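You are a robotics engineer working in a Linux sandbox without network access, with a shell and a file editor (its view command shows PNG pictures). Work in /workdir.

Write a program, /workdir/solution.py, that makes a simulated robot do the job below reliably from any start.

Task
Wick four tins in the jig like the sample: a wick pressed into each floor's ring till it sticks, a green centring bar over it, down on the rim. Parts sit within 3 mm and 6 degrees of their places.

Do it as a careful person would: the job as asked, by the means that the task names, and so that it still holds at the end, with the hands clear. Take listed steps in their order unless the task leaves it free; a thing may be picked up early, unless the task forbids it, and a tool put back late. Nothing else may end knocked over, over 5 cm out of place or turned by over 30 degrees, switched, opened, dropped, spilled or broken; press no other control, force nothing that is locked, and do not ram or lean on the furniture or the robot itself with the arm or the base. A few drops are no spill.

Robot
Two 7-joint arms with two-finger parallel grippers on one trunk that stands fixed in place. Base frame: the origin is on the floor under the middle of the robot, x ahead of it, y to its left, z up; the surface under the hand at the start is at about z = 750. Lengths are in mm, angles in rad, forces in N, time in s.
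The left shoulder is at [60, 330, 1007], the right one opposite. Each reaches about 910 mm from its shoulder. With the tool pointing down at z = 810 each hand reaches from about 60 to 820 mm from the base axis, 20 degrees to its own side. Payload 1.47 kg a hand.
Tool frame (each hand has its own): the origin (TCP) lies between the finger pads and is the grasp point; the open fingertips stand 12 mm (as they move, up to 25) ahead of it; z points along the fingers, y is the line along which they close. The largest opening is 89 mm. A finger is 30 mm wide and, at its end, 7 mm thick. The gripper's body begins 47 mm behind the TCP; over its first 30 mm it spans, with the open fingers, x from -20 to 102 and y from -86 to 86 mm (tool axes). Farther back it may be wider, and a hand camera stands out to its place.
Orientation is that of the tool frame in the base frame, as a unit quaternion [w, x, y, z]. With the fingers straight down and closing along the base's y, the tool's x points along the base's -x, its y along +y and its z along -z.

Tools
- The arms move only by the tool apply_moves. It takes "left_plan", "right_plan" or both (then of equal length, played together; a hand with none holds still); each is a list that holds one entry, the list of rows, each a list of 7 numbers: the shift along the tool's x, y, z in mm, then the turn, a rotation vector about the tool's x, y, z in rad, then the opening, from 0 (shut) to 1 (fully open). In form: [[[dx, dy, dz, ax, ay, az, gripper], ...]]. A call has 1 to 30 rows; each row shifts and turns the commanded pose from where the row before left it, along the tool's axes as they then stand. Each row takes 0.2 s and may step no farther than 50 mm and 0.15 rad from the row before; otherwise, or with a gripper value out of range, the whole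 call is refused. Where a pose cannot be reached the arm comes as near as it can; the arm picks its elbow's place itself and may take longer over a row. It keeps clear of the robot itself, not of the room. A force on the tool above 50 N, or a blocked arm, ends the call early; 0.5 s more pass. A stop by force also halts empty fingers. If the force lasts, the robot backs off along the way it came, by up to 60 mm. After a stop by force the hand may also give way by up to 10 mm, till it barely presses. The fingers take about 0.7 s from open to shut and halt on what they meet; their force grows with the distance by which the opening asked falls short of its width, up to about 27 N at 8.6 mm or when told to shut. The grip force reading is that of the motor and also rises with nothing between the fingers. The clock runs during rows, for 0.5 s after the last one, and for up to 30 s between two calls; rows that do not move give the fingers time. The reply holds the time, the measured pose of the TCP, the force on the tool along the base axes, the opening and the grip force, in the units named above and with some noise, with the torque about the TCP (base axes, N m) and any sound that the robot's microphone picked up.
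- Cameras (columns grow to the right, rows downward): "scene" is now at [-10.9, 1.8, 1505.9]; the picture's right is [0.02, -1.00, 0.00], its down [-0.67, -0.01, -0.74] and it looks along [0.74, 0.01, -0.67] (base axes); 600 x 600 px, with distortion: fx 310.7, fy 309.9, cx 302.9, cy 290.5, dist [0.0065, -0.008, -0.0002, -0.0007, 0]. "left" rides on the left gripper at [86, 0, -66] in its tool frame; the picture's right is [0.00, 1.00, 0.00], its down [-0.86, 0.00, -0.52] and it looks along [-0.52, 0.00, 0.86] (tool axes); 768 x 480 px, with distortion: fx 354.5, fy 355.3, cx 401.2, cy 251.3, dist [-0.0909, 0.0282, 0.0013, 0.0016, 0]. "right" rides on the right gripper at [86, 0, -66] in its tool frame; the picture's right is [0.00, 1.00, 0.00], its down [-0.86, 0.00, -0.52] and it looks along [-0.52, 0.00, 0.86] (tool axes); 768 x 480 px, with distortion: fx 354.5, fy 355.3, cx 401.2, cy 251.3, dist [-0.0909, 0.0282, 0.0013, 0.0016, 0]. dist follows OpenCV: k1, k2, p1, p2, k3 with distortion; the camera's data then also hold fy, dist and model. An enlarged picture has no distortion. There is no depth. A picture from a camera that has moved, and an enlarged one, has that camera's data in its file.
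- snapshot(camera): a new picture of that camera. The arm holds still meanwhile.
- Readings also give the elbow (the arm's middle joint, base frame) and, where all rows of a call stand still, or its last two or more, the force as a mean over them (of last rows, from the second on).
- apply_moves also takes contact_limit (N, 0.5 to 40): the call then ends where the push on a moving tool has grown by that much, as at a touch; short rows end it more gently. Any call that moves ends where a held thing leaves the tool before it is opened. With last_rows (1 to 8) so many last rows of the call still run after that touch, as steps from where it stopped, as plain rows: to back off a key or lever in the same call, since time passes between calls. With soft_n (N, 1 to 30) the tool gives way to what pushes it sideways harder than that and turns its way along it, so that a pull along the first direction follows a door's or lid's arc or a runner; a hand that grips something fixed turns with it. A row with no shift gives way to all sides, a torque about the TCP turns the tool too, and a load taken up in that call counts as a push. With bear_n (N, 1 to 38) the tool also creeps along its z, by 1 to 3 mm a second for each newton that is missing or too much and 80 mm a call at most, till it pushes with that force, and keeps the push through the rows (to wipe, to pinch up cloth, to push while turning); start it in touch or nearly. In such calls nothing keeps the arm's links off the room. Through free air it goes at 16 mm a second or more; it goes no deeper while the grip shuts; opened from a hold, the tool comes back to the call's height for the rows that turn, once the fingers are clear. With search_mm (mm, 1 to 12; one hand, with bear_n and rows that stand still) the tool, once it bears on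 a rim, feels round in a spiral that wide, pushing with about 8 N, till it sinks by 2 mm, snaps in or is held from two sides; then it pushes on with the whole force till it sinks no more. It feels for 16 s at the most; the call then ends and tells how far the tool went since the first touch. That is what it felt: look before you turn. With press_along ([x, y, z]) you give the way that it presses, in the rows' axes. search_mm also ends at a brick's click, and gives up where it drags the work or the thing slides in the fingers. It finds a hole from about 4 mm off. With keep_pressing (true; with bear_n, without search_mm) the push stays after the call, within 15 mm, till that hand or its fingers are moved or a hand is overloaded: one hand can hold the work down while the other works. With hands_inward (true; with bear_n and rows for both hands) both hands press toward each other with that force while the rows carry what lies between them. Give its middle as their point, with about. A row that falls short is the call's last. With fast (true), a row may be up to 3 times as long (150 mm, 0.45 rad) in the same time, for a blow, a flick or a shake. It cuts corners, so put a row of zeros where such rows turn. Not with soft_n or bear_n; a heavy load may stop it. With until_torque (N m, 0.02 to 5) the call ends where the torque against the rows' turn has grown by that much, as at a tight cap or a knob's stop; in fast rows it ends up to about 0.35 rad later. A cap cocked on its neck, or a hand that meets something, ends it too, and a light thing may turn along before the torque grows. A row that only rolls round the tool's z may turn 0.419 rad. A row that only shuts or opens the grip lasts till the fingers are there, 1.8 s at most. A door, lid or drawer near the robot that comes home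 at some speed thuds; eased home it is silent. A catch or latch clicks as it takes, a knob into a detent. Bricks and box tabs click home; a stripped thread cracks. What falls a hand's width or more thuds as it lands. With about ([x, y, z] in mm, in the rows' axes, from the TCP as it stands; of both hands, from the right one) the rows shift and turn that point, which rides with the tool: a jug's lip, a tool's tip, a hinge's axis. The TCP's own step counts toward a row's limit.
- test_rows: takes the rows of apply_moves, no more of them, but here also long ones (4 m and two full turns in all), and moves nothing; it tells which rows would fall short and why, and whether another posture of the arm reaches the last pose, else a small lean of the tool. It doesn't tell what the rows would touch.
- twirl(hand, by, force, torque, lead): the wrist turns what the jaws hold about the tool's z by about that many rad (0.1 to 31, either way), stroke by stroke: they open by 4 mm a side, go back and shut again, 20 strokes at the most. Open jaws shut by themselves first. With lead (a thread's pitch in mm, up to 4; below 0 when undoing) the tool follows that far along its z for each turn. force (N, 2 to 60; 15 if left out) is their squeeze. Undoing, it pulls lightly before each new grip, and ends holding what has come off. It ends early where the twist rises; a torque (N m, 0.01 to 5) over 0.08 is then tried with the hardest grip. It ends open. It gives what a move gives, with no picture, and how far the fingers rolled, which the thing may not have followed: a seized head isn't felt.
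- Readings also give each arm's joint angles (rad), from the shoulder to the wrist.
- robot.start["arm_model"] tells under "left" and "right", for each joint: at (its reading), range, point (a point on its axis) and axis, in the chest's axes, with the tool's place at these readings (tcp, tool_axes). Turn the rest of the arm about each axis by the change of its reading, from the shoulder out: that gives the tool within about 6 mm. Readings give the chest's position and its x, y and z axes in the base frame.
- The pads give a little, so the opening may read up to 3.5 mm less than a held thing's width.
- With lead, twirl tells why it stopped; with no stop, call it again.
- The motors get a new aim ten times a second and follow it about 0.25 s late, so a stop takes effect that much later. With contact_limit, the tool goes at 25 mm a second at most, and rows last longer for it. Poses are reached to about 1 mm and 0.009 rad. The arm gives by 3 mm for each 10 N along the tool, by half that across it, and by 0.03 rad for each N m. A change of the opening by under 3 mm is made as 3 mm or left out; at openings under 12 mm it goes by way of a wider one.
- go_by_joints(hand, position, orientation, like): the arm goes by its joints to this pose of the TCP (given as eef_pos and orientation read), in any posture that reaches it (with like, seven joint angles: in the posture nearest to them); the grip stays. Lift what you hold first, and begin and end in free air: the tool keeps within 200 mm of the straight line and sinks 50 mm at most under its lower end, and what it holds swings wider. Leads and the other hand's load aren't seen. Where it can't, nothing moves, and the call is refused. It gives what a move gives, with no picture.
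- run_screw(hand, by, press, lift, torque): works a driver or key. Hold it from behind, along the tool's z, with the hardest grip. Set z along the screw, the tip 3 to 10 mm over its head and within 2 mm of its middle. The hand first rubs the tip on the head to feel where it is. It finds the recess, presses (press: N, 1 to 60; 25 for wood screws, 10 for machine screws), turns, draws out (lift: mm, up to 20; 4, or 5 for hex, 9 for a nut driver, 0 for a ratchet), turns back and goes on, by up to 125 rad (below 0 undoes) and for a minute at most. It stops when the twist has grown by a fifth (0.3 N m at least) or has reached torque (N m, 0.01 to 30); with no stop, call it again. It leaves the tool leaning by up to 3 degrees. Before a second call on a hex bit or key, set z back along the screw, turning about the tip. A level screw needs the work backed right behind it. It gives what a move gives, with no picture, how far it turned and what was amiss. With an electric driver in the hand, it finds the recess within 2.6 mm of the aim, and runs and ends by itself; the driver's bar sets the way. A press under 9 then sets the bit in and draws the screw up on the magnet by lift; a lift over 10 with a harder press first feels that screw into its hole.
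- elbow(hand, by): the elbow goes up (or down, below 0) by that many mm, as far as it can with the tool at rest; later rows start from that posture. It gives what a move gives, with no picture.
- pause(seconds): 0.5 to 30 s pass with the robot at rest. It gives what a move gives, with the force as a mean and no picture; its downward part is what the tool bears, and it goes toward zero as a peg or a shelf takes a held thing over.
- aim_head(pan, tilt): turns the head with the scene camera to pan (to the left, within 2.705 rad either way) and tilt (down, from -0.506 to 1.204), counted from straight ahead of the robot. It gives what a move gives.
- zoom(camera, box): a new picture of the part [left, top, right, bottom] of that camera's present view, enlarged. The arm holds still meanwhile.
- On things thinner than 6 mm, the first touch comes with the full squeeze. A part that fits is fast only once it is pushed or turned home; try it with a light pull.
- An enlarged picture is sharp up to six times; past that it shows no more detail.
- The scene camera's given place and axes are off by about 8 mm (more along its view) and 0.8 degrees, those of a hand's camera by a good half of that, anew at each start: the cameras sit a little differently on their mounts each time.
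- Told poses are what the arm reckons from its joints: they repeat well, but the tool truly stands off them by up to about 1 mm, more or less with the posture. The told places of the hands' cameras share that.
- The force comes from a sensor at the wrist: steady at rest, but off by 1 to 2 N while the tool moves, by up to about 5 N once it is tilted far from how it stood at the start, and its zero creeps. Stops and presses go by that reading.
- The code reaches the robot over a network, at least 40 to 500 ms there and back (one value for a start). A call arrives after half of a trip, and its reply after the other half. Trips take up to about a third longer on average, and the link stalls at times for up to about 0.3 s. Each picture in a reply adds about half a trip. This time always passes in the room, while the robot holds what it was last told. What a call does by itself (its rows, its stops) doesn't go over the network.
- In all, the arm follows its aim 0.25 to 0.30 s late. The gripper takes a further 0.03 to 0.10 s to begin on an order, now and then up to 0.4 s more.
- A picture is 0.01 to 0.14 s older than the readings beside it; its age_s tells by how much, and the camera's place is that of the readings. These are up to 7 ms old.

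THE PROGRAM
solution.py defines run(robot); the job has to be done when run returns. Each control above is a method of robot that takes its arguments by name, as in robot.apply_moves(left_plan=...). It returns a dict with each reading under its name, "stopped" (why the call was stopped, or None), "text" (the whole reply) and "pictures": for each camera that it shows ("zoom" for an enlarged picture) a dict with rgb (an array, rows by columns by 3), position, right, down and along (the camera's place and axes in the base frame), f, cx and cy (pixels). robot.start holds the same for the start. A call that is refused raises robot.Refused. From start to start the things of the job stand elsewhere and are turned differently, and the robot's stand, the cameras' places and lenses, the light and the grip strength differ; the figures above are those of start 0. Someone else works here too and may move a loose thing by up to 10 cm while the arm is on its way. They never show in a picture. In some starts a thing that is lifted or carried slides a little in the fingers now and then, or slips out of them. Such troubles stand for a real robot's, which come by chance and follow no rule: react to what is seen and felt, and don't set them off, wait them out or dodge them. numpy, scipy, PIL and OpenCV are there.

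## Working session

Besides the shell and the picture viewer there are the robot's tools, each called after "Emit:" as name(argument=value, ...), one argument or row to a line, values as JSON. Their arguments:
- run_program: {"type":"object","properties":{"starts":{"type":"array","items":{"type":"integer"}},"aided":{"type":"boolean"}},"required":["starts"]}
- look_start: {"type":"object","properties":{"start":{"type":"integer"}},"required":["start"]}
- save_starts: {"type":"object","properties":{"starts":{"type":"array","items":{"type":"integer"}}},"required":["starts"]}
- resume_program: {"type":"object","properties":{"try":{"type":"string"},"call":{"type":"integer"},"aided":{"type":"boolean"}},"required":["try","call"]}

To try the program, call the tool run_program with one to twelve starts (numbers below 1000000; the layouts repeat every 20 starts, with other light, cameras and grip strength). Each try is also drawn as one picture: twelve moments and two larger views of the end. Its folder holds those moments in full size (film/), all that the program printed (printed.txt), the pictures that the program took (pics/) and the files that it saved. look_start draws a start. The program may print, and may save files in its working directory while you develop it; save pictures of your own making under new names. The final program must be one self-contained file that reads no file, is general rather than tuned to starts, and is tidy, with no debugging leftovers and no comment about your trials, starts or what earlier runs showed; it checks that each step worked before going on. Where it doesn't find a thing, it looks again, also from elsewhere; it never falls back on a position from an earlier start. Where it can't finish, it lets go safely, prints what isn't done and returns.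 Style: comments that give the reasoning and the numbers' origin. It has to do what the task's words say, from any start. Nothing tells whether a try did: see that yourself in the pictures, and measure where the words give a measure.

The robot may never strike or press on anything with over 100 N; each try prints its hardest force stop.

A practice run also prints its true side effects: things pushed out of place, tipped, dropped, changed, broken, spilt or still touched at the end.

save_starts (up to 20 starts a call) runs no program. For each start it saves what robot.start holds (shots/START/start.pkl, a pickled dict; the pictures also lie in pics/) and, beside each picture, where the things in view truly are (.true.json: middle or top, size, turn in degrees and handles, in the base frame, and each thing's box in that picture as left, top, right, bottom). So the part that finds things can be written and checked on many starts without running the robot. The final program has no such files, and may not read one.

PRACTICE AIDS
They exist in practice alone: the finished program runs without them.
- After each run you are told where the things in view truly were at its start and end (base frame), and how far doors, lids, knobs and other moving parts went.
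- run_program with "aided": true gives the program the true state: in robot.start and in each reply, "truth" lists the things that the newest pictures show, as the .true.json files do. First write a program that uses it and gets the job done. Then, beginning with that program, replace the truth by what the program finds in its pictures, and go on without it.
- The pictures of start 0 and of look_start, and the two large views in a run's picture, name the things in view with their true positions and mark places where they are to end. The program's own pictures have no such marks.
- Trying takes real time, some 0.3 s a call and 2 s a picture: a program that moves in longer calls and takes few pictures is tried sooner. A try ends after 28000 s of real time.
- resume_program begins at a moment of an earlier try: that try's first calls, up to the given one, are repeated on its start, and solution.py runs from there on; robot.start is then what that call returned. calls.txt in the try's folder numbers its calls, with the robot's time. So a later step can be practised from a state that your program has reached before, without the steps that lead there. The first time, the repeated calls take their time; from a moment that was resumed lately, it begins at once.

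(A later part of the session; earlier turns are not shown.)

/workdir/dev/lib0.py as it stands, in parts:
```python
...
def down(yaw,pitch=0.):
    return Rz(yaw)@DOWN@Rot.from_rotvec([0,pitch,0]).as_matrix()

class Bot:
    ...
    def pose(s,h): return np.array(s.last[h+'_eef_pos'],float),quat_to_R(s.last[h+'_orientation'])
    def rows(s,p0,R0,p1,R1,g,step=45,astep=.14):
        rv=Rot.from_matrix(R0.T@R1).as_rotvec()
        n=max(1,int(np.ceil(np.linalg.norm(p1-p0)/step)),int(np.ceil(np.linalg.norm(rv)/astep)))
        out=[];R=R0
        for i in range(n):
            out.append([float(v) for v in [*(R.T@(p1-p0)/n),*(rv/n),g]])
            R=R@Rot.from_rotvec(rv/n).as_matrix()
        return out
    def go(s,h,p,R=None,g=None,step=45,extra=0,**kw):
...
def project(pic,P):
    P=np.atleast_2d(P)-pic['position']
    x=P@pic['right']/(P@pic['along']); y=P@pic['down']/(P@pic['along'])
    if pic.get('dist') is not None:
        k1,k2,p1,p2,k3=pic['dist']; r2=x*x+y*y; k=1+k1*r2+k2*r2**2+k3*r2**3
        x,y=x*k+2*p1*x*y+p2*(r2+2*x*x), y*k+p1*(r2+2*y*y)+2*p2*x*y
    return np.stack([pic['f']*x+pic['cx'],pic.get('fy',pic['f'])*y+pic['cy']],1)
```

View /workdir/runs/003_start19/film.png

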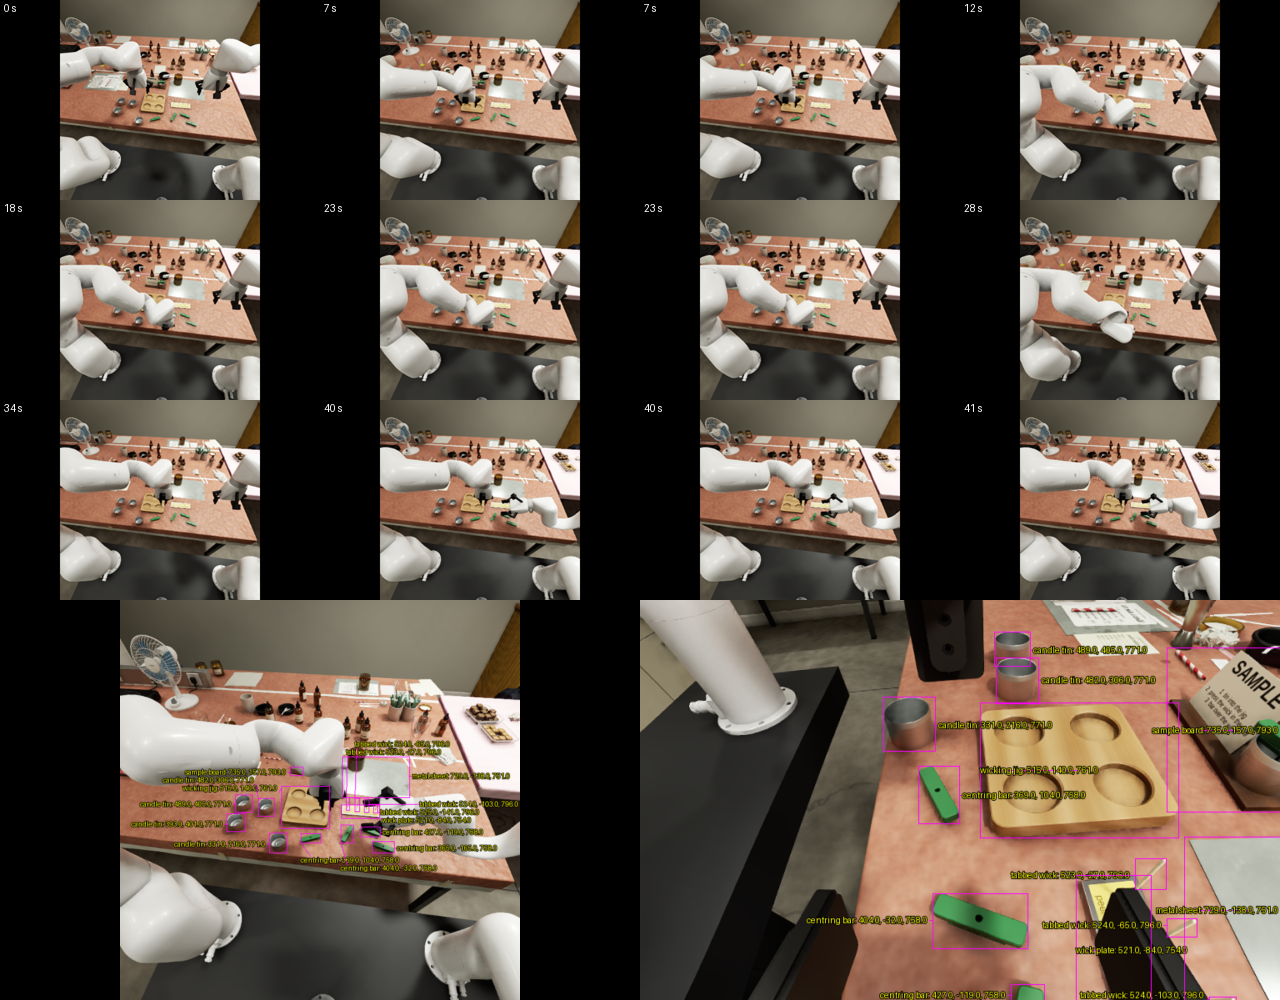

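```bash
cd /workdir; cat dev/lib0.py > solution.py; cat >> solution.py <<'EOF'

def run(robot):
    b=Bot(robot)
    b.go('right',[400,-350,1000],down(0))
    b.go('left',[400,200,950],down(1.5))
    b.go('left',[500,150,900],down(np.pi))
    def mv(rows,**kw):
        r=robot.apply_moves(left_plan=[rows],**kw)
        print(len(rows),rows[0][:6],r['left_eef_pos'],r['left_orientation'],r['left_force'],r['t'])
        return r
    Z=[0,0,0,0,0,0,1]
    for i in range(3): mv([Z])
    mv([Z]*5)
    for i in range(2):
        r=robot.pause(seconds=0.5); print('pause',r['left_eef_pos'],r['left_orientation'],r['left_force'])
    for d in (.2,.2,.2,.2,.5,.5,.5,-.5,-.5,-.5,1,1,1,-1,-1,-1,3,3,-3,-3,10,10,-10,-10):
        mv([[d,0,0,0,0,0,1]])
    for d in (5,5,5,5,-5,-5,-5,-5): mv([[0,0,d,0,0,0,1]])
    for d in (1,1,1,-1,-1,-1): mv([[0,0,d,0,0,0,1]]*10+[Z]*3)
    for d in (1,1,-1,-1): mv([[0,0,d,0,0,0,1]]*10,contact_limit=5)
    for i in range(4):
        p=robot.snapshot(camera='left'); print(p['text'],{k:v for k,v in p['pictures']['left'].items() if k!='rgb'})
    print(robot.test_rows(left_plan=[[[300,0,0,0,0,0,1]]]))
    print(robot.test_rows(left_plan=[[[30,0,0,0,0,0,1]]]))
EOF
```

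```text
(no output)
```

Emit:
run_program(
  starts=[19],
)

```text
start 19: the program ran to its end; ended at 69 s after 57 calls; force stops 0; side effects: none; picture: runs/004_start19/film.png
truly, at the start (base frame, mm): wicking jig middle [515.0, 140.0, 761.0], turned -90.0 degrees; candle tin middle [331.0, 216.0, 771.0], turned -157.0 degrees; tabbed wick middle [523.0, -27.0, 796.0], turned -89.0 degrees; centring bar middle [369.0, 104.0, 758.0], turned 113.0 degrees; candle tin middle [489.0, 405.0, 771.0], turned -144.0 degrees; tabbed wick middle [524.0, -65.0, 796.0], turned -89.0 degrees; centring bar middle [365.0, -165.0, 758.0], turned 75.0 degrees; candle tin middle [482.0, 306.0, 771.0], turned -73.0 degrees; tabbed wick middle [524.0, -103.0, 796.0], turned -89.0 degrees; centring bar middle [427.0, -119.0, 758.0], turned 73.0 degrees; candle tin middle [393.0, 401.0, 771.0], turned 89.0 degrees; tabbed wick middle [525.0, -141.0, 796.0], turned -89.0 degrees; centring bar middle [404.0, -32.0, 758.0], turned 156.0 degrees; wick plate middle [521.0, -84.0, 754.0], turned -89.0 degrees; sample board middle [735.0, 157.0, 793.0], turned -94.0 degrees; metal sheet middle [729.0, -138.0, 751.0], turned -93.0 degrees
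truly, at the end (base frame, mm): wicking jig middle [515.0, 140.0, 761.0], turned -90.0 degrees; candle tin middle [331.0, 216.0, 771.0], turned -157.0 degrees; tabbed wick middle [523.0, -27.0, 796.0], turned -89.0 degrees; centring bar middle [369.0, 104.0, 758.0], turned 113.0 degrees; candle tin middle [489.0, 405.0, 771.0], turned -144.0 degrees; tabbed wick middle [524.0, -65.0, 796.0], turned -89.0 degrees; centring bar middle [365.0, -165.0, 758.0], turned 75.0 degrees; candle tin middle [482.0, 306.0, 771.0], turned -73.0 degrees; tabbed wick middle [524.0, -103.0, 796.0], turned -89.0 degrees; centring bar middle [427.0, -119.0, 758.0], turned 73.0 degrees; candle tin middle [393.0, 401.0, 771.0], turned 89.0 degrees; tabbed wick middle [525.0, -141.0, 796.0], turned -89.0 degrees; centring bar middle [404.0, -32.0, 758.0], turned 156.0 degrees; sample board middle [735.0, 157.0, 793.0], turned -94.0 degrees; wick plate middle [521.0, -84.0, 754.0], turned -89.0 degrees; spray head middle [825.0, 206.0, 801.0], turned -50.0 degrees
truly, parts that move: spray button slides from 0 (shut) to 4 (open) mm: -0 at the start, -0 to -0 on the way, -0 at the end
-0.2, -0.2, 0.2] 52.1
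13 [0, 0, -1, 0, 0, 0] [501.6, 150.1, 889.4] [-0.002, 1.0, 0.0, 0.002] [-0.6, 0.4, -0.1] 55.3
13 [0, 0, -1, 0, 0, 0] [501.2, 149.7, 899.6] [-0.002, 1.0, 0.0, 0.002] [0.0, -0.1, 0.0] 58.5
10 [0, 0, 1, 0, 0, 0] [501.5, 149.8, 889.8] [-0.002, 1.0, 0.0, 0.002] [-0.2, 0.1, 0.1] 61.1
10 [0, 0, 1, 0, 0, 0] [501.3, 150.0, 879.9] [-0.002, 1.0, 0.0, 0.002] [-0.4, 0.3, 0.5] 63.7
10 [0, 0, -1, 0, 0, 0] [501.4, 150.2, 889.9] [-0.002, 1.0, 0.0, 0.002] [0.2, -0.1, 0.2] 66.2
10 [0, 0, -1, 0, 0, 0] [501.0, 150.1, 899.9] [-0.002, 1.0, 0.0, 0.002] [-0.3, -0.2, 0.1] 68.8
taken {'position': array([587.7, 150.3, 965. ]), 'right': array([ 5.0e-04, -1.0e+00, -5.3e-03]), 'down': array([-0.8586, -0.0031,  0.5127]), 'along': array([-0.5127,  0.0043, -0.8586]), 'f': 354.5, 'cx': 401.2, 'cy': 251.3, 'fy': 355.3, 'dist': array([-0.0909,  0.0282,  0.0013,  0.0016,  0.    ]), 'model': 'radial', 'age_s': 0.03}
taken {'position': array([587.7, 150.3, 965. ]), 'right': array([ 5.0e-04, -1.0e+00, -5.4e-03]), 'down': array([-0.8585, -0.0031,  0.5128]), 'along': array([-0.5128,  0.0043, -0.8585]), 'f': 354.5, 'cx': 401.2, 'cy': 251.3, 'fy': 355.3, 'dist': array([-0.0909,  0.0282,  0.0013,  0.0016,  0.    ]), 'model': 'radial', 'age_s': 0.05}
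taken {'position': array([587.7, 150.3, 965. ]), 'right': array([ 5.0e-04, -1.0e+00, -5.4e-03]), 'down': array([-0.8585, -0.0031,  0.5128]), 'along': array([-0.5128,  0.0043, -0.8585]), 'f': 354.5, 'cx': 401.2, 'cy': 251.3, 'fy': 355.3, 'dist': array([-0.0909,  0.0282,  0.0013,  0.0016,  0.    ]), 'model': 'radial', 'age_s': 0.027}
taken {'position': array([587.7, 150.3, 964.9]), 'right': array([ 4.0e-04, -1.0e+00, -5.4e-03]), 'down': array([-0.8585, -0.0031,  0.5129]), 'along': array([-0.5129,  0.0044, -0.8585]), 'f': 354.5, 'cx': 401.2, 'cy': 251.3, 'fy': 355.3, 'dist': array([-0.0909,  0.0282,  0.0013,  0.0016,  0.    ]), 'model': 'radial', 'age_s': 0.037}
{'stopped': None, 'text': 'left hand would fall short: row 1 (row 1: the arm is stretched; short by 54.0 mm and 0.0 rad; no clear posture reaches the last pose from here; it does with the tool turned by [0.0, -0.524, 0.0] rad about the base axes)', 'left hand would fall short': 'row 1 (row 1: the arm is stretched; short by 54.0 mm and 0.0 rad; no clear posture reaches the last pose from here; it does with the tool turned by [0.0, -0.524, 0.0] rad about the base axes)', 'pictures': {}}
{'stopped': None, 'text': 'every row is in reach', 'every row is in reach': '', 'pictures': {}}
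```

```bash
cd /workdir/runs/004_start19; cut -c1-600 printed.txt
```

```text
go right [ 400 -350 1000] -> [ 400.  -349.8  999.8] rot err [ 0.    -0.002 -0.004] F [-0.1, -0.1, -0.1] open 88.8 0.1 stop None t 2.2 []
go left [400 200 950] -> [399.6 200.2 950.3] rot err [ 0.0001  0.0028 -0.0014] F [-0.8, 0.2, -0.3] open 88.8 0.0 stop None t 5.0 []
go left [500 150 900] -> [500.5 149.6 899.4] rot err [ 0.004 -0.006  0.002] F [0.3, -0.2, 0.2] open 88.8 0.1 stop None t 8.0 []
1 [0, 0, 0, 0, 0, 0] [500.5, 149.6, 899.7] [-0.002, 1.0, 0.0, 0.002] [-0.3, 0.0, 0.3] 8.8
1 [0, 0, 0, 0, 0, 0] [500.5, 149.7, 899.6] [-0.002, 1.0, 0.0, 0.002] [-0.3, 0.1, 0.3] 9.6
1 [0, 0, 0, 0, 0, 0] [500.5, 149.7, 899.6] [-0.002, 1.0, 0.0, 0.002] [-0.3, 0.2, 0.1] 10.4
5 [0, 0, 0, 0, 0, 0] [500.5, 149.7, 899.6] [-0.002, 1.0, 0.0, 0.002] [-0.2, 0.1, 0.2] 12.0
pause [500.5, 149.7, 899.6] [-0.002, 1.0, 0.0, 0.002] [-0.3, -0.1, 0.2]
pause [500.5, 149.7, 899.6] [-0.002, 1.0, 0.0, 0.002] [-0.3, 0.0, 0.3]
1 [0.2, 0, 0, 0, 0, 0] [500.5, 149.7, 899.6] [-0.002, 1.0, 0.0, 0.002] [-0.4, 0.3, 0.2] 14.9
1 [0.2, 0, 0, 0, 0, 0] [500.5, 149.7, 899.6] [-0.002, 1.0, 0.0, 0.002] [-0.3, 0.1, 0.3] 15.7
1 [0.2, 0, 0, 0, 0, 0] [500.5, 149.7, 899.6] [-0.002, 1.0, 0.0, 0.002] [-0.4, 0.0, 0.2] 16.5
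1 [0.2, 0, 0, 0, 0, 0] [500.5, 149.7, 899.6] [-0.002, 1.0, 0.0, 0.002] [-0.3, 0.0, 0.2] 17.3
1 [0.5, 0, 0, 0, 0, 0] [501.7, 150.0, 899.6] [-0.002, 1.0, 0.0, 0.002] [-0.4, 0.2, 0.1] 18.1
1 [0.5, 0, 0, 0, 0, 0] [502.6, 149.9, 899.8] [-0.002, 1.0, 0.0, 0.002] [-0.6, -0.3, 0.1] 18.9
1 [0.5, 0, 0, 0, 0, 0] [502.5, 149.9, 899.6] [-0.002, 1.0, 0.0, 0.002] [-0.9, -0.2, 0.2] 19.6
1 [-0.5, 0, 0, 0, 0, 0] [502.5, 149.9, 899.6] [-0.002, 1.0, 0.0, 0.002] [-0.5, -0.2, 0.3] 20.4
1 [-0.5, 0, 0, 0, 0, 0] [501.5, 149.9, 899.7] [-0.002, 1.0, 0.0, 0.002] [-0.4, 0.3, 0.3] 21.2
1 [-0.5, 0, 0, 0, 0, 0] [501.7, 150.0, 899.8] [-0.002, 1.0, 0.0, 0.002] [-0.4, 0.1, -0.1] 22.0
1 [1, 0, 0, 0, 0, 0] [502.6, 150.0, 899.8] [-0.002, 1.0, 0.0, 0.002] [-0.2, 0.2, 0.3] 22.8
1 [1, 0, 0, 0, 0, 0] [503.8, 149.9, 899.8] [-0.002, 1.0, 0.0, 0.002] [0.0, 0.1, 0.3] 23.6
1 [1, 0, 0, 0, 0, 0] [503.8, 150.1, 899.6] [-0.002, 1.0, 0.0, 0.002] [-0.3, 0.2, 0.2] 24.4
1 [-1, 0, 0, 0, 0, 0] [503.8, 150.1, 899.6] [-0.002, 1.0, 0.0, 0.002] [-0.2, 0.2, 0.0] 25.2
1 [-1, 0, 0, 0, 0, 0] [502.5, 149.9, 899.4] [-0.002, 1.0, 0.0, 0.002] [-0.3, -0.1, 0.2] 26.0
1 [-1, 0, 0, 0, 0, 0] [501.4, 149.7, 899.5] [-0.002, 1.0, 0.0, 0.002] [-0.5, 0.3, 0.3] 26.7
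1 [3, 0, 0, 0, 0, 0] [504.8, 149.8, 899.7] [-0.002, 1.0, 0.0, 0.002] [-0.1, 0.2, 0.0] 27.5
1 [3, 0, 0, 0, 0, 0] [507.5, 150.3, 899.7] [-0.002, 1.0, 0.0, 0.002] [0.3, -0.1, -0.3] 28.3
1 [-3, 0, 0, 0, 0, 0] [504.4, 149.7, 899.9] [-0.002, 1.0, 0.0, 0.003] [-0.3, 0.2, -0.1] 29.1
1 [-3, 0, 0, 0, 0, 0] [501.2, 150.5, 899.4] [-0.002, 1.0, 0.0, 0.002] [-0.3, 0.4, 0.2] 29.9
1 [10, 0, 0, 0, 0, 0] [511.4, 150.0, 899.3] [-0.002, 1.0, 0.0, 0.002] [-0.1, 0.0, -0.3] 30.7
1 [10, 0, 0, 0, 0, 0] [520.8, 150.0, 899.5] [-0.002, 1.0, 0.0, 0.002] [-0.3, 0.1, 0.0] 31.5
1 [-10, 0, 0, 0, 0, 0] [511.1, 149.9, 898.7] [-0.002, 1.0, 0.0, 0.002] [0.1, 0.4, 0.2] 32.3
1 [-10, 0, 0, 0, 0, 0] [501.7, 150.1, 899.4] [-0.002, 1.0, 0.0, 0.003] [-0.2, 0.1, -0.3] 33.0
1 [0, 0, 5, 0, 0, 0] [501.3, 149.6, 894.3] [-0.002, 1.0, 0.0, 0.002] [0.1, 0.1, 0.3] 33.8
1 [0, 0, 5, 0, 0, 0] [501.6, 149.5, 889.9] [-0.002, 1.0, 0.0, 0.002] [-0.4, 0.1, 0.3] 34.6
1 [0, 0, 5, 0, 0, 0] [501.2, 149.9, 884.9] [-0.002, 1.0, 0.0, 0.003] [-0.2, 0.2, 0.4] 35.4
1 [0, 0, 5, 0, 0, 0] [501.2, 149.8, 879.7] [-0.002, 1.0, 0.0, 0.002] [-0.1, -0.1, 0.2] 36.2
1 [0, 0, -5, 0, 0, 0] [501.1, 149.9, 884.7] [-0.002, 1.0, 0.0, 0.003] [0.1, 0.0, -0.1] 37.0
1 [0, 0, -5, 0, 0, 0] [500.9, 150.0, 889.8] [-0.002, 1.0, 0.0, 0.002] [-0.4, 0.1, -0.2] 37.8
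1 [0, 0, -5, 0, 0, 0] [500.8, 150.0, 894.7] [-0.002, 1.0, 0.0, 0.002] [-0.2, 0.1, 0.2] 38.6
1 [0, 0, -5, 0, 0, 0] [501.5, 150.3, 900.1] [-0.002, 1.0, 0.0, 0.003] [0.0, -0.2, 0.1] 39.4
13 [0, 0, 1, 0, 0, 0] [501.5, 150.3, 889.2] [-0.002, 1.0, 0.0, 0.002] [0.0, 0.0, 0.0] 42.5
13 [0, 0, 1, 0, 0, 0] [501.3, 150.3, 879.9] [-0.002, 1.0, 0.0, 0.002] [-0.1, 0.5, 0.1] 45.7
13 [0, 0, 1, 0, 0, 0] [501.2, 150.2, 869.7] [-0.002, 1.0, 0.0, 0.002] [0.0, 0.0, 0.1] 48.9
13 [0, 0, -1, 0, 0, 0] [501.3, 150.3, 879.3] [-0.002, 1.0, 0.0, 0.002] [-0.2, -0.2, 0.2] 52.1
13 [0, 0, -1, 0, 0, 0] [501.6, 150.1, 889.4] [-0.002, 1.0, 0.0, 0.002] [-0.6, 0.4, -0.1] 55.3
13 [0, 0, -1, 0, 0, 0] [501.2, 149.7, 899.6] [-0.002, 1.0, 0.0, 0.002] [0.0, -0.1, 0.0] 58.5
10 [0, 0, 1, 0, 0, 0] [501.5, 149.8, 889.8] [-0.002, 1.0, 0.0, 0.002] [-0.2, 0.1, 0.1] 61.1
10 [0, 0, 1, 0, 0, 0] [501.3, 150.0, 879.9] [-0.002, 1.0, 0.0, 0.002] [-0.4, 0.3, 0.5] 63.7
10 [0, 0, -1, 0, 0, 0] [501.4, 150.2, 889.9] [-0.002, 1.0, 0.0, 0.002] [0.2, -0.1, 0.2] 66.2
10 [0, 0, -1, 0, 0, 0] [501.0, 150.1, 899.9] [-0.002, 1.0, 0.0, 0.002] [-0.3, -0.2, 0.1] 68.8
taken {'position': array([587.7, 150.3, 965. ]), 'right': array([ 5.0e-04, -1.0e+00, -5.3e-03]), 'down': array([-0.8586, -0.0031,  0.5127]), 'along': array([-0.5127,  0.0043, -0.8586]), 'f': 354.5, 'cx': 401.2, 'cy': 251.3, 'fy': 355.3, 'dist': array([-0.0909,  0.0282,  0.0013,  0.0016,  0.    ]), 'model': 'radial', 'age_s': 0.03}
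taken {'position': array([587.7, 150.3, 965. ]), 'right': array([ 5.0e-04, -1.0e+00, -5.4e-03]), 'down': array([-0.8585, -0.0031,  0.5128]), 'along': array([-0.5128,  0.0043, -0.8585]), 'f': 354.5, 'cx': 401.2, 'cy': 251.3, 'fy': 355.3, 'dist': array([-0.0909,  0.0282,  0.0013,  0.0016,  0.    ]), 'model': 'radial', 'age_s': 0.05}
taken {'position': array([587.7, 150.3, 965. ]), 'right': array([ 5.0e-04, -1.0e+00, -5.4e-03]), 'down': array([-0.8585, -0.0031,  0.5128]), 'along': array([-0.5128,  0.0043, -0.8585]), 'f': 354.5, 'cx': 401.2, 'cy': 251.3, 'fy': 355.3, 'dist': array([-0.0909,  0.0282,  0.0013,  0.0016,  0.    ]), 'model': 'radial', 'age_s': 0.027}
taken {'position': array([587.7, 150.3, 964.9]), 'right': array([ 4.0e-04, -1.0e+00, -5.4e-03]), 'down': array([-0.8585, -0.0031,  0.5129]), 'along': array([-0.5129,  0.0044, -0.8585]), 'f': 354.5, 'cx': 401.2, 'cy': 251.3, 'fy': 355.3, 'dist': array([-0.0909,  0.0282,  0.0013,  0.0016,  0.    ]), 'model': 'radial', 'age_s': 0.037}
{'stopped': None, 'text': 'left hand would fall short: row 1 (row 1: the arm is stretched; short by 54.0 mm and 0.0 rad; no clear posture reaches the last pose from here; it does with the tool turned by [0.0, -0.524, 0.0] rad about the base axes)', 'left hand would fall short': 'row 1 (row 1: the arm is stretched; short by 54.0 mm and 0.0 rad; no clear posture reaches the last pose from here; it does with the tool turned by [0.0, -0.524, 0.0] rad about the base axes)', 'pictures': {}}
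{'stopped': None, 'text': 'every row is in reach', 'every row is in reach': '', 'pictures': {}}
```

```bash
cd /workdir; cat >> dev/lib0.py <<'EOF'

class Bot2(Bot):
    def __init__(s,robot):
        super().__init__(robot); s.cmd={h:s.pose(h) for h in ('left','right')}
    def go(s,h,p,R=None,g=None,step=45,extra=0,**kw):
        p0,R0=s.cmd[h]
        if R is None: R=R0
        if g is not None: s.grip[h]=g
        p=np.array(p,float)
        rows=s.rows(p0,R0,p,R,s.grip[h],step)+[[0,0,0,0,0,0,s.grip[h]]]*extra
        for i in range(0,len(rows),30):
            s.last=s.r.apply_moves(**{h+'_plan':[rows[i:i+30]]},**kw)
            if s.last['stopped']: break
        p1,R1=s.pose(h)
        s.cmd[h]=(p,R)
        if s.last['stopped'] or 'bear_n' in kw:
            if 'line' in (s.last['stopped'] or ''):
                d=(p-p0)/np.linalg.norm(p-p0); s.cmd[h]=(p0+d*((p1-p0)@d),R)
            else: s.cmd[h]=(p1,R1)
        print('go',h,np.round(p,1),'->',p1,'F',s.last[h+'_force'],'open',s.last[h+'_opening'],s.last[h+'_gripper_force'],'stop',s.last['stopped'],'t',s.last['t'],[l for l in s.last['text'].split('\n') if not l.startswith(('t:','left_','right_','chest','head','left joints','right joints'))])
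        return s.last
    def by(s,h,d,**kw): return s.go(h,s.cmd[h][0]+np.array(d,float),**kw)
    def zoom(s,h,P,half):
        pic=s.r.snapshot(camera=h)['pictures'][h]
        u,v=project(pic,np.array(P,float))[0]
        u=np.clip(u,half*1.6,768-half*1.6); v=np.clip(v,half,480-half)
        return s.r.zoom(camera=h,box=[int(u-half*1.6),int(v-half),int(u+half*1.6),int(v+half)])
def truth(r,near,names=('candle tin','tabbed wick','centring bar','wicking jig','wick plate')):
    for t in r['truth']['things'] if isinstance(r['truth'],dict) else r['truth']:
        if t['name'] in names and np.hypot(t['centre'][0]-near[0],t['centre'][1]-near[1])<30: print('   ',t)
EOF
cat dev/lib0.py > solution.py; cat >> solution.py <<'EOF'

def run(robot):
    b=Bot2(robot); L='left'
    b.go('right',[350,-400,1000],down(0))
    b.go(L,[400,200,950],down(1.5))
    b.go(L,[331,216,900],down(np.pi))
    truth(b.zoom(L,[331,216,780],100),(331,216))
    b.go(L,[331,216,790],extra=1)
    b.by(L,[0,0,0],g=0)
    b.by(L,[0,0,40])
    truth(b.zoom(L,[331,216,820],200),(331,216))
    P=np.array([467.5,187.5])
    b.go(L,[*P,840])
    b.go(L,[*P,815])
    b.go(L,[*P,790],step=1.5,contact_limit=4)
    b.by(L,[0,0,0],g=.85)
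    b.go(L,[*P,880])
    R=down(np.pi-.3,.54)
    b.go(L,[*P,880],R)
    truth(b.zoom(L,[*P,780],120),P)
    # wick
    W=np.array([523,-27.])
    R=down(np.pi,.54)
    b.go(L,[*W,900],R,g=.3)
    truth(b.zoom(L,[*W,790],120),W)
    b.go(L,[*W,830],extra=1)
    b.by(L,[0,0,0],g=0)
    truth(b.zoom(L,[*W,790],120),W)
    for i in range(4): b.by(L,[0,0,2],extra=2)
    b.by(L,[0,0,60])
    truth(b.zoom(L,[*W,850],120),W)
    b.go(L,[*P,895])
    truth(b.zoom(L,[*P,800],120),P)
    b.go(L,[*P,840])
    truth(b.zoom(L,[*P,780],120),P)
    b.go(L,[*P,820],step=1,contact_limit=3)
    for i in range(5): b.by(L,[0,0,-1.2],extra=3)
    truth(b.zoom(L,[*P,780],120),P)
    for i in range(7): b.by(L,[0,0,1.2],extra=3)
    truth(b.zoom(L,[*P,780],120),P)
    b.by(L,[0,0,0],g=.3)
    b.by(L,[0,0,60])
    truth(b.zoom(L,[*P,780],120),P)
EOF
```

```text
(no output)
```

Emit:
run_program(
  starts=[19],
  aided=true,
)

```text
start 19: the program ran to its end; ended at 56 s after 59 calls; force stops 0; side effects: none; picture: runs/005_start19/film.png
truly, at the start (base frame, mm): wicking jig middle [515.0, 140.0, 761.0], turned -90.0 degrees; candle tin middle [331.0, 216.0, 771.0], turned -157.0 degrees; tabbed wick middle [523.0, -27.0, 796.0], turned -89.0 degrees; centring bar middle [369.0, 104.0, 758.0], turned 113.0 degrees; candle tin middle [489.0, 405.0, 771.0], turned -144.0 degrees; tabbed wick middle [524.0, -65.0, 796.0], turned -89.0 degrees; centring bar middle [365.0, -165.0, 758.0], turned 75.0 degrees; candle tin middle [482.0, 306.0, 771.0], turned -73.0 degrees; tabbed wick middle [524.0, -103.0, 796.0], turned -89.0 degrees; centring bar middle [427.0, -119.0, 758.0], turned 73.0 degrees; candle tin middle [393.0, 401.0, 771.0], turned 89.0 degrees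; tabbed wick middle [525.0, -141.0, 796.0], turned -89.0 degrees; centring bar middle [404.0, -32.0, 758.0], turned 156.0 degrees; wick plate middle [521.0, -84.0, 754.0], turned -89.0 degrees; sample board middle [735.0, 157.0, 793.0], turned -94.0 degrees; metal sheet middle [729.0, -138.0, 751.0], turned -93.0 degrees
truly, at the end (base frame, mm): wicking jig middle [515.0, 140.0, 761.0], turned -90.0 degrees; candle tin middle [467.0, 187.0, 783.0], turned -158.0 degrees; tabbed wick middle [467.0, 187.0, 803.0], turned -88.0 degrees; centring bar middle [369.0, 104.0, 758.0], turned 113.0 degrees; candle tin middle [489.0, 405.0, 771.0], turned -144.0 degrees; tabbed wick middle [524.0, -65.0, 796.0], turned -89.0 degrees; centring bar middle [365.0, -165.0, 758.0], turned 75.0 degrees; candle tin middle [482.0, 306.0, 771.0], turned -73.0 degrees; tabbed wick middle [524.0, -103.0, 796.0], turned -89.0 degrees; centring bar middle [427.0, -119.0, 758.0], turned 73.0 degrees; candle tin middle [393.0, 401.0, 771.0], turned 89.0 degrees; tabbed wick middle [525.0, -141.0, 796.0], turned -89.0 degrees; centring bar middle [404.0, -32.0, 758.0], turned 156.0 degrees; sample board middle [735.0, 157.0, 793.0], turned -94.0 degrees; wick plate middle [521.0, -84.0, 754.0], turned -89.0 degrees; spray button middle [825.0, 206.0, 854.0], slid to -0.0 (shut 0.0, open 4.0)
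truly, parts that move: spray button slides from 0 (shut) to 4 (open) mm: -0 at the start, -0 to -0 on the way, -0 at the end
ot t 36.8 ["stopped in row 6 (left hand): the force on the tool changed by as much as was asked; the commanded pose now lies on the row's line, as far along as the tool got"]
go left [467.5 187.5 834.9] -> [467.8 187.7 836.2] F [-3.0, 1.0, 6.9] open 2.3 24.2 stop None t 38.2 []
go left [467.5 187.5 833.7] -> [468.3 187.6 836.4] F [-5.5, 2.4, 12.7] open 2.3 24.4 stop None t 39.6 []
go left [467.5 187.5 832.5] -> [468.5 187.5 836.3] F [-6.0, 3.2, 16.3] open 2.3 24.7 stop None t 41.0 []
go left [467.5 187.5 831.3] -> [469.  187.2 835.9] F [-6.9, 3.7, 19.7] open 2.3 24.9 stop None t 42.3 []
go left [467.5 187.5 830.1] -> [469.9 187.6 835.8] F [-7.7, 3.3, 26.0] open 2.3 24.2 stop None t 43.7 []
    {'name': 'candle tin', 'centre': [469.0, 187.0, 783.0], 'size': [58.0, 58.0, 42.0], 'yaw': -158.0, 'tilt': 0, 'foot_top_z': [762.0, 804.0]}
    {'name': 'tabbed wick', 'centre': [470.0, 187.0, 803.0], 'size': [15.0, 15.0, 76.0], 'yaw': -89.0, 'tilt': 3, 'foot_top_z': [764.0, 841.0]}
go left [467.5 187.5 831.3] -> [469.9 187.6 835.8] F [-6.9, 2.9, 22.3] open 2.3 24.3 stop None t 45.3 []
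go left [467.5 187.5 832.5] -> [469.4 187.5 835.3] F [-0.4, 0.9, 8.9] open 2.3 24.0 stop None t 46.7 []
go left [467.5 187.5 833.7] -> [468.8 187.4 835.6] F [0.5, 0.4, 4.6] open 2.3 24.4 stop None t 48.1 []
go left [467.5 187.5 834.9] -> [468.2 187.6 835.3] F [0.8, 0.4, 3.4] open 2.3 24.4 stop None t 49.5 []
go left [467.5 187.5 836.1] -> [467.9 187.6 835.7] F [0.0, 0.3, 1.0] open 2.3 24.5 stop None t 50.9 []
go left [467.5 187.5 837.3] -> [468.  187.4 836.8] F [-0.1, 0.3, 0.0] open 2.3 24.3 stop None t 52.3 []
go left [467.5 187.5 838.5] -> [467.7 187.7 837.9] F [-0.2, 0.0, -0.4] open 2.3 24.4 stop None t 53.7 []
    {'name': 'candle tin', 'centre': [467.0, 187.0, 783.0], 'size': [58.0, 58.0, 42.0], 'yaw': -158.0, 'tilt': 0, 'foot_top_z': [762.0, 804.0]}
    {'name': 'tabbed wick', 'centre': [468.0, 187.0, 805.0], 'size': [15.0, 15.0, 76.0], 'yaw': -89.0, 'tilt': 3, 'foot_top_z': [766.0, 843.0]}
go left [467.5 187.5 838.5] -> [467.9 187.4 839. ] F [-0.2, -0.1, -0.1] open 26.7 0.2 stop None t 54.9 []
go left [467.5 187.5 898.5] -> [467.4 187.8 898.1] F [0.0, 0.2, -0.1] open 26.7 0.1 stop None t 55.9 []
    {'name': 'candle tin', 'centre': [467.0, 187.0, 783.0], 'size': [58.0, 58.0, 42.0], 'yaw': -158.0, 'tilt': 0, 'foot_top_z': [762.0, 804.0]}
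    {'name': 'tabbed wick', 'centre': [467.0, 187.0, 803.0], 'size': [15.0, 15.0, 76.0], 'yaw': -88.0, 'tilt': 0, 'foot_top_z': [765.0, 841.0]}
```

```bash
cd /workdir/runs/005_start19; cut -c1-330 printed.txt; ls pics/*zoom.png; python3 -c "
import cv2,glob,numpy as np
f=sorted(glob.glob('pics/*zoom.png')); ims=[cv2.resize(cv2.imread(x),(576,360)) for x in f]
ims+=[ims[0]*0]*(-len(ims)%3)
cv2.imwrite('/workdir/pics/a.png',np.vstack([np.hstack(ims[i:i+3]) for i in range(0,len(ims),3)]))"
```

```text
go right [ 350. -400. 1000.] -> [ 350.6 -399.2 1000.1] F [0.0, 0.0, 0.1] open 88.8 0.1 stop None t 2.4 []
go left [400. 200. 950.] -> [399.4 200.2 949.6] F [-0.4, 0.1, 0.3] open 88.8 0.0 stop None t 5.2 []
go left [331. 216. 900.] -> [331.4 216.2 899.4] F [-0.2, 0.1, 0.2] open 88.8 0.1 stop None t 8.1 []
    {'name': 'candle tin', 'centre': [331.0, 216.0, 771.0], 'size': [58.0, 58.0, 42.0], 'yaw': -157.0, 'tilt': 0, 'foot_top_z': [750.0, 792.0]}
go left [331. 216. 790.] -> [330.4 215.6 789.4] F [-0.1, -0.2, 0.2] open 88.8 0.0 stop None t 9.8 []
go left [331. 216. 790.] -> [330.3 215.6 789.5] F [0.0, -0.1, 0.3] open 58.1 27.8 stop None t 11.5 []
go left [331. 216. 830.] -> [330.7 216.  829.3] F [-0.3, 0.3, 0.2] open 58.1 27.6 stop None t 12.2 []
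    {'name': 'candle tin', 'centre': [331.0, 216.0, 811.0], 'size': [58.0, 58.0, 42.0], 'yaw': -158.0, 'tilt': 0, 'foot_top_z': [790.0, 832.0]}
go left [467.5 187.5 840. ] -> [467.9 188.2 839.5] F [-0.2, 0.0, -0.1] open 58.1 27.6 stop None t 14.0 []
go left [467.5 187.5 815. ] -> [467.9 187.7 814.5] F [-0.2, 0.3, 0.1] open 58.1 28.0 stop None t 14.8 []
go left [467.5 187.5 790. ] -> [467.4 187.5 801.5] F [-0.3, 0.4, 0.5] open 58.1 27.8 stop stopped in row 11 (left hand): the force on the tool changed by as much as was asked; the commanded pose now lies on the row's line, as far along as the tool got t 17.6 ["stopped in row 11 (left hand): the force on the tool changed by as mu
go left [467.5 187.5 801.5] -> [467.4 187.6 801.4] F [-0.2, 0.1, -0.1] open 75.6 0.0 stop None t 18.6 []
go left [467.5 187.5 880. ] -> [466.7 188.2 879.4] F [-0.1, 0.2, -0.1] open 75.6 0.1 stop None t 19.6 []
go left [467.5 187.5 880. ] -> [467.1 187.8 879.5] F [-0.3, 0.3, 0.3] open 75.6 0.0 stop None t 21.1 []
    {'name': 'candle tin', 'centre': [468.0, 187.0, 783.0], 'size': [58.0, 58.0, 42.0], 'yaw': -158.0, 'tilt': 0, 'foot_top_z': [762.0, 804.0]}
go left [523. -27. 900.] -> [522.8 -27.1 899.9] F [-0.7, 0.2, 0.5] open 26.4 0.1 stop None t 23.1 []
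    {'name': 'tabbed wick', 'centre': [523.0, -27.0, 796.0], 'size': [15.0, 15.0, 76.0], 'yaw': -89.0, 'tilt': 0, 'foot_top_z': [758.0, 834.0]}
go left [523. -27. 830.] -> [522.4 -27.1 829.3] F [0.0, -0.1, 0.2] open 26.4 0.1 stop None t 24.5 []
go left [523. -27. 830.] -> [522.7 -26.7 829.3] F [-0.1, 0.2, 0.2] open 2.3 24.4 stop None t 25.7 []
    {'name': 'tabbed wick', 'centre': [523.0, -27.0, 796.0], 'size': [15.0, 15.0, 76.0], 'yaw': -89.0, 'tilt': 0, 'foot_top_z': [758.0, 834.0]}
go left [523. -27. 832.] -> [522.6 -26.7 831.9] F [-0.3, 0.1, 0.4] open 2.3 24.4 stop None t 27.1 []
go left [523. -27. 834.] -> [522.5 -26.7 834.1] F [-0.1, 0.3, 0.1] open 2.3 24.0 stop None t 28.3 []
go left [523. -27. 836.] -> [522.6 -26.7 836.1] F [-0.1, 0.2, -0.2] open 2.3 24.2 stop None t 29.5 []
go left [523. -27. 838.] -> [522.5 -26.7 837.3] F [-0.1, 0.1, 0.0] open 2.3 24.0 stop None t 30.7 []
go left [523. -27. 898.] -> [522.5 -27.3 897.5] F [0.0, 0.1, 0.0] open 2.3 24.5 stop None t 31.8 []
    {'name': 'tabbed wick', 'centre': [524.0, -28.0, 864.0], 'size': [15.0, 15.0, 76.0], 'yaw': -89.0, 'tilt': 0, 'foot_top_z': [826.0, 902.0]}
go left [467.5 187.5 895. ] -> [466.6 187.3 894.7] F [-0.1, -0.2, 0.3] open 2.3 24.0 stop None t 33.6 []
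    {'name': 'candle tin', 'centre': [468.0, 187.0, 783.0], 'size': [58.0, 58.0, 42.0], 'yaw': -158.0, 'tilt': 0, 'foot_top_z': [762.0, 804.0]}
    {'name': 'tabbed wick', 'centre': [468.0, 187.0, 862.0], 'size': [15.0, 15.0, 76.0], 'yaw': -89.0, 'tilt': 0, 'foot_top_z': [824.0, 900.0]}
go left [467.5 187.5 840. ] -> [467.2 187.  839.9] F [-0.2, 0.2, 0.0] open 2.3 24.4 stop None t 34.9 []
    {'name': 'candle tin', 'centre': [468.0, 187.0, 783.0], 'size': [58.0, 58.0, 42.0], 'yaw': -158.0, 'tilt': 0, 'foot_top_z': [762.0, 804.0]}
    {'name': 'tabbed wick', 'centre': [468.0, 187.0, 807.0], 'size': [15.0, 15.0, 76.0], 'yaw': -89.0, 'tilt': 0, 'foot_top_z': [769.0, 845.0]}
go left [467.5 187.5 820. ] -> [467.4 187.8 836.1] F [-0.1, -0.1, 0.5] open 2.3 24.3 stop stopped in row 6 (left hand): the force on the tool changed by as much as was asked; the commanded pose now lies on the row's line, as far along as the tool got t 36.8 ["stopped in row 6 (left hand): the force on the tool changed by as much
go left [467.5 187.5 834.9] -> [467.8 187.7 836.2] F [-3.0, 1.0, 6.9] open 2.3 24.2 stop None t 38.2 []
go left [467.5 187.5 833.7] -> [468.3 187.6 836.4] F [-5.5, 2.4, 12.7] open 2.3 24.4 stop None t 39.6 []
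go left [467.5 187.5 832.5] -> [468.5 187.5 836.3] F [-6.0, 3.2, 16.3] open 2.3 24.7 stop None t 41.0 []
go left [467.5 187.5 831.3] -> [469.  187.2 835.9] F [-6.9, 3.7, 19.7] open 2.3 24.9 stop None t 42.3 []
go left [467.5 187.5 830.1] -> [469.9 187.6 835.8] F [-7.7, 3.3, 26.0] open 2.3 24.2 stop None t 43.7 []
    {'name': 'candle tin', 'centre': [469.0, 187.0, 783.0], 'size': [58.0, 58.0, 42.0], 'yaw': -158.0, 'tilt': 0, 'foot_top_z': [762.0, 804.0]}
    {'name': 'tabbed wick', 'centre': [470.0, 187.0, 803.0], 'size': [15.0, 15.0, 76.0], 'yaw': -89.0, 'tilt': 3, 'foot_top_z': [764.0, 841.0]}
go left [467.5 187.5 831.3] -> [469.9 187.6 835.8] F [-6.9, 2.9, 22.3] open 2.3 24.3 stop None t 45.3 []
go left [467.5 187.5 832.5] -> [469.4 187.5 835.3] F [-0.4, 0.9, 8.9] open 2.3 24.0 stop None t 46.7 []
go left [467.5 187.5 833.7] -> [468.8 187.4 835.6] F [0.5, 0.4, 4.6] open 2.3 24.4 stop None t 48.1 []
go left [467.5 187.5 834.9] -> [468.2 187.6 835.3] F [0.8, 0.4, 3.4] open 2.3 24.4 stop None t 49.5 []
go left [467.5 187.5 836.1] -> [467.9 187.6 835.7] F [0.0, 0.3, 1.0] open 2.3 24.5 stop None t 50.9 []
go left [467.5 187.5 837.3] -> [468.  187.4 836.8] F [-0.1, 0.3, 0.0] open 2.3 24.3 stop None t 52.3 []
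go left [467.5 187.5 838.5] -> [467.7 187.7 837.9] F [-0.2, 0.0, -0.4] open 2.3 24.4 stop None t 53.7 []
    {'name': 'candle tin', 'centre': [467.0, 187.0, 783.0], 'size': [58.0, 58.0, 42.0], 'yaw': -158.0, 'tilt': 0, 'foot_top_z': [762.0, 804.0]}
    {'name': 'tabbed wick', 'centre': [468.0, 187.0, 805.0], 'size': [15.0, 15.0, 76.0], 'yaw': -89.0, 'tilt': 3, 'foot_top_z': [766.0, 843.0]}
go left [467.5 187.5 838.5] -> [467.9 187.4 839. ] F [-0.2, -0.1, -0.1] open 26.7 0.2 stop None t 54.9 []
go left [467.5 187.5 898.5] -> [467.4 187.8 898.1] F [0.0, 0.2, -0.1] open 26.7 0.1 stop None t 55.9 []
    {'name': 'candle tin', 'centre': [467.0, 187.0, 783.0], 'size': [58.0, 58.0, 42.0], 'yaw': -158.0, 'tilt': 0, 'foot_top_z': [762.0, 804.0]}
    {'name': 'tabbed wick', 'centre': [467.0, 187.0, 803.0], 'size': [15.0, 15.0, 76.0], 'yaw': -88.0, 'tilt': 0, 'foot_top_z': [765.0, 841.0]}
pics/006_zoom.png
pics/012_zoom.png
pics/021_zoom.png
pics/025_zoom.png
pics/029_zoom.png
pics/037_zoom.png
pics/041_zoom.png
pics/044_zoom.png
pics/053_zoom.png
pics/064_zoom.png
pics/069_zoom.png
```

View /workdir/pics/a.png

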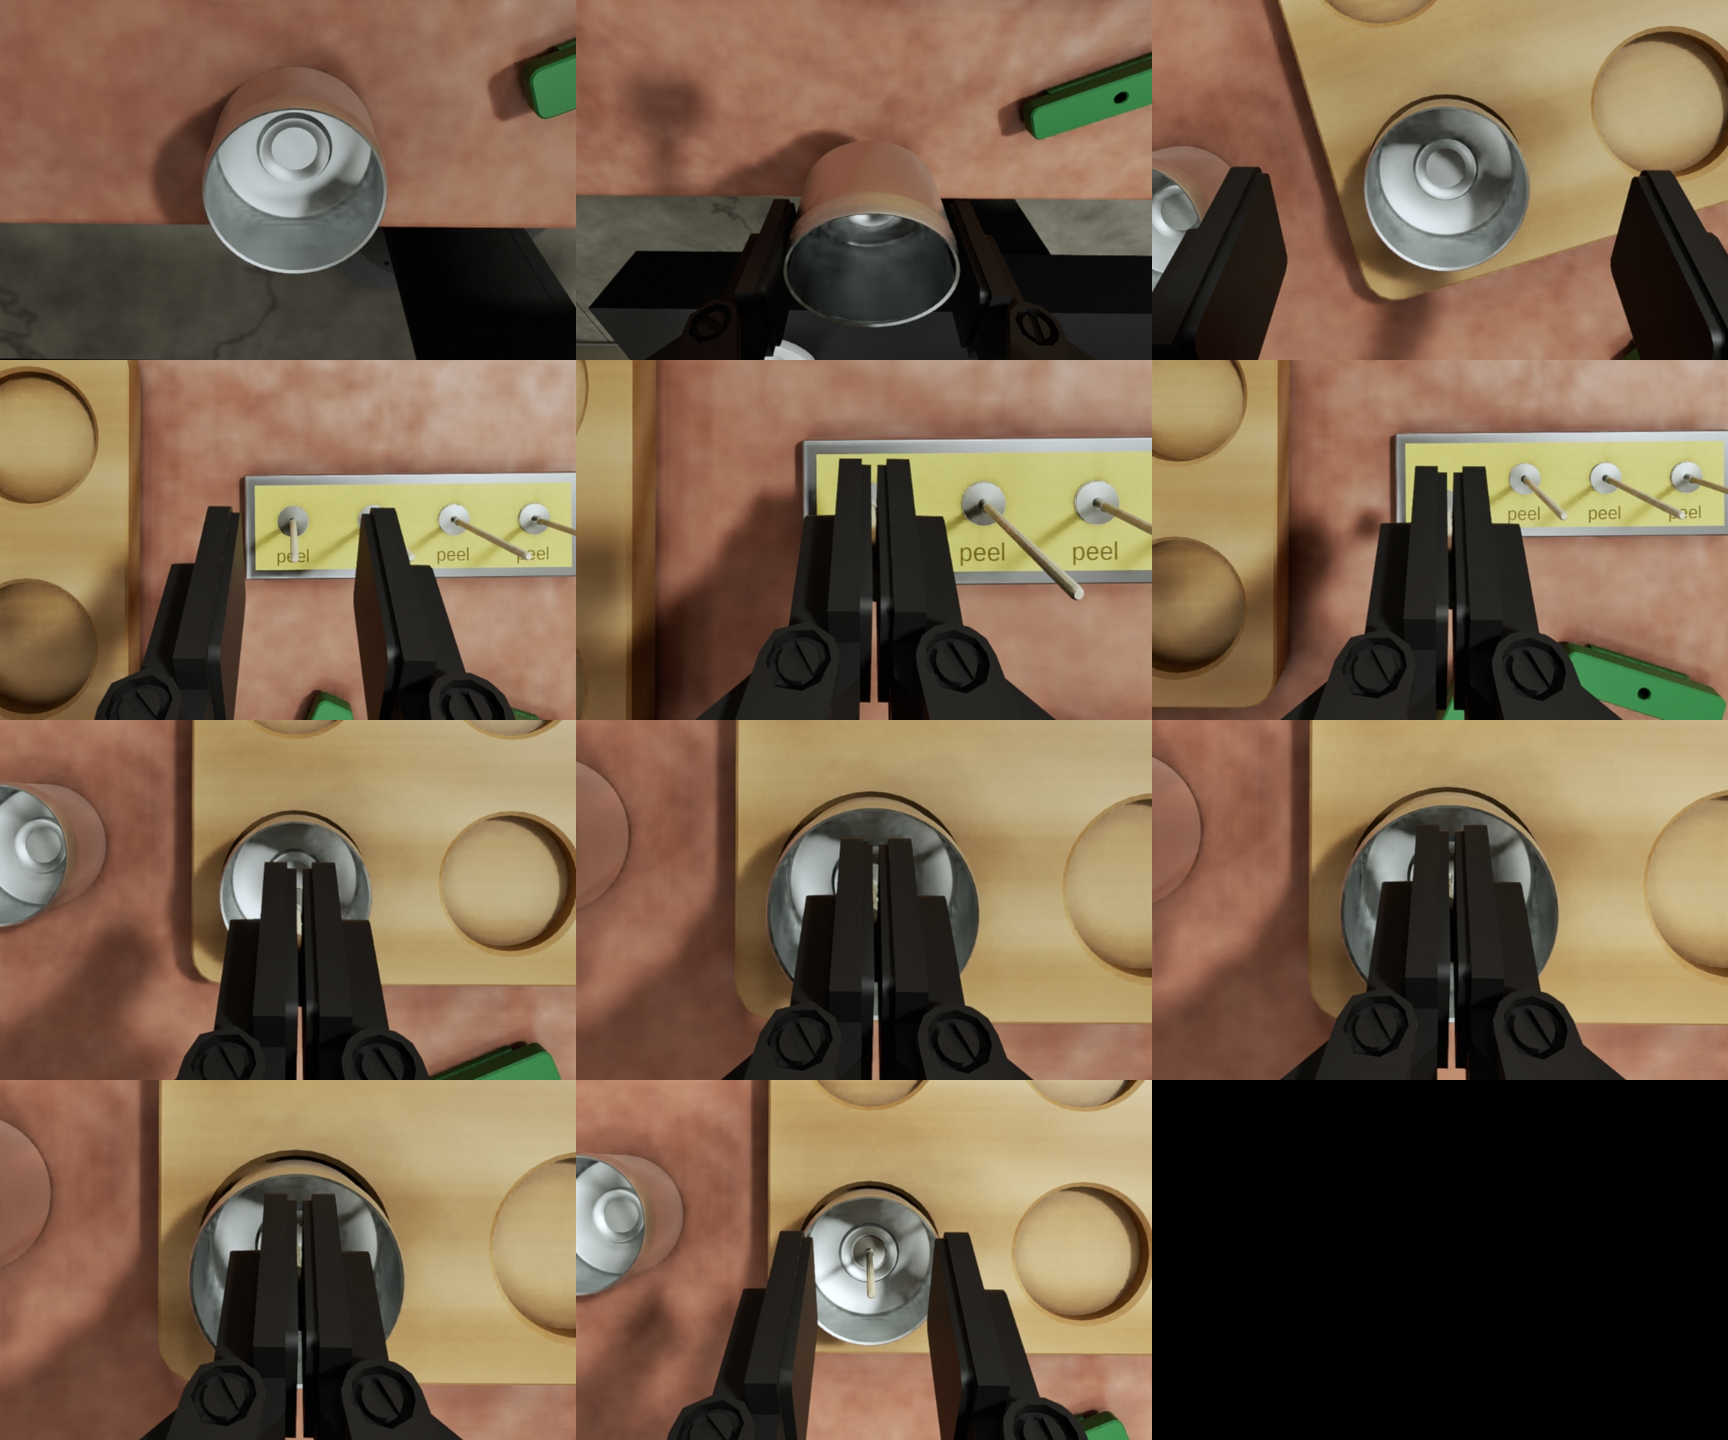

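```bash
cd /workdir; tail -3 runs/005_start19/calls.txt; cat dev/lib0.py > solution.py; cat >> solution.py <<'EOF'

def run(robot):
    b=Bot2(robot); L='left'; b.grip[L]=.3
    P=np.array([467.3,187.2])
    R=down(np.pi)
    b.go(L,[*P,898],R)
    truth(b.zoom(L,[*P,780],60),P)
    b.go(L,[*P,838])
    b.by(L,[0,0,0],g=0)
    for i in range(3): b.by(L,[0,0,2],extra=3)
    truth(b.zoom(L,[*P,800],120),P)
    b.by(L,[0,0,-10],step=.7,contact_limit=2)
    for n in (6,12,20,30):
        r=b.by(L,[0,0,0],extra=12,bear_n=n)
        truth(robot.snapshot(camera=L),P)
        b.by(L,[0,0,4],extra=3)
        truth(robot.snapshot(camera=L),P)
        b.by(L,[0,0,-10],step=.7,contact_limit=2)
    b.by(L,[0,0,0],g=.3)
    b.by(L,[0,0,60])
    truth(b.zoom(L,[*P,780],60),P)
EOF
```

```text
57 55.9 s apply_moves
58 56.0 s snapshot
59 56.1 s zoom
```

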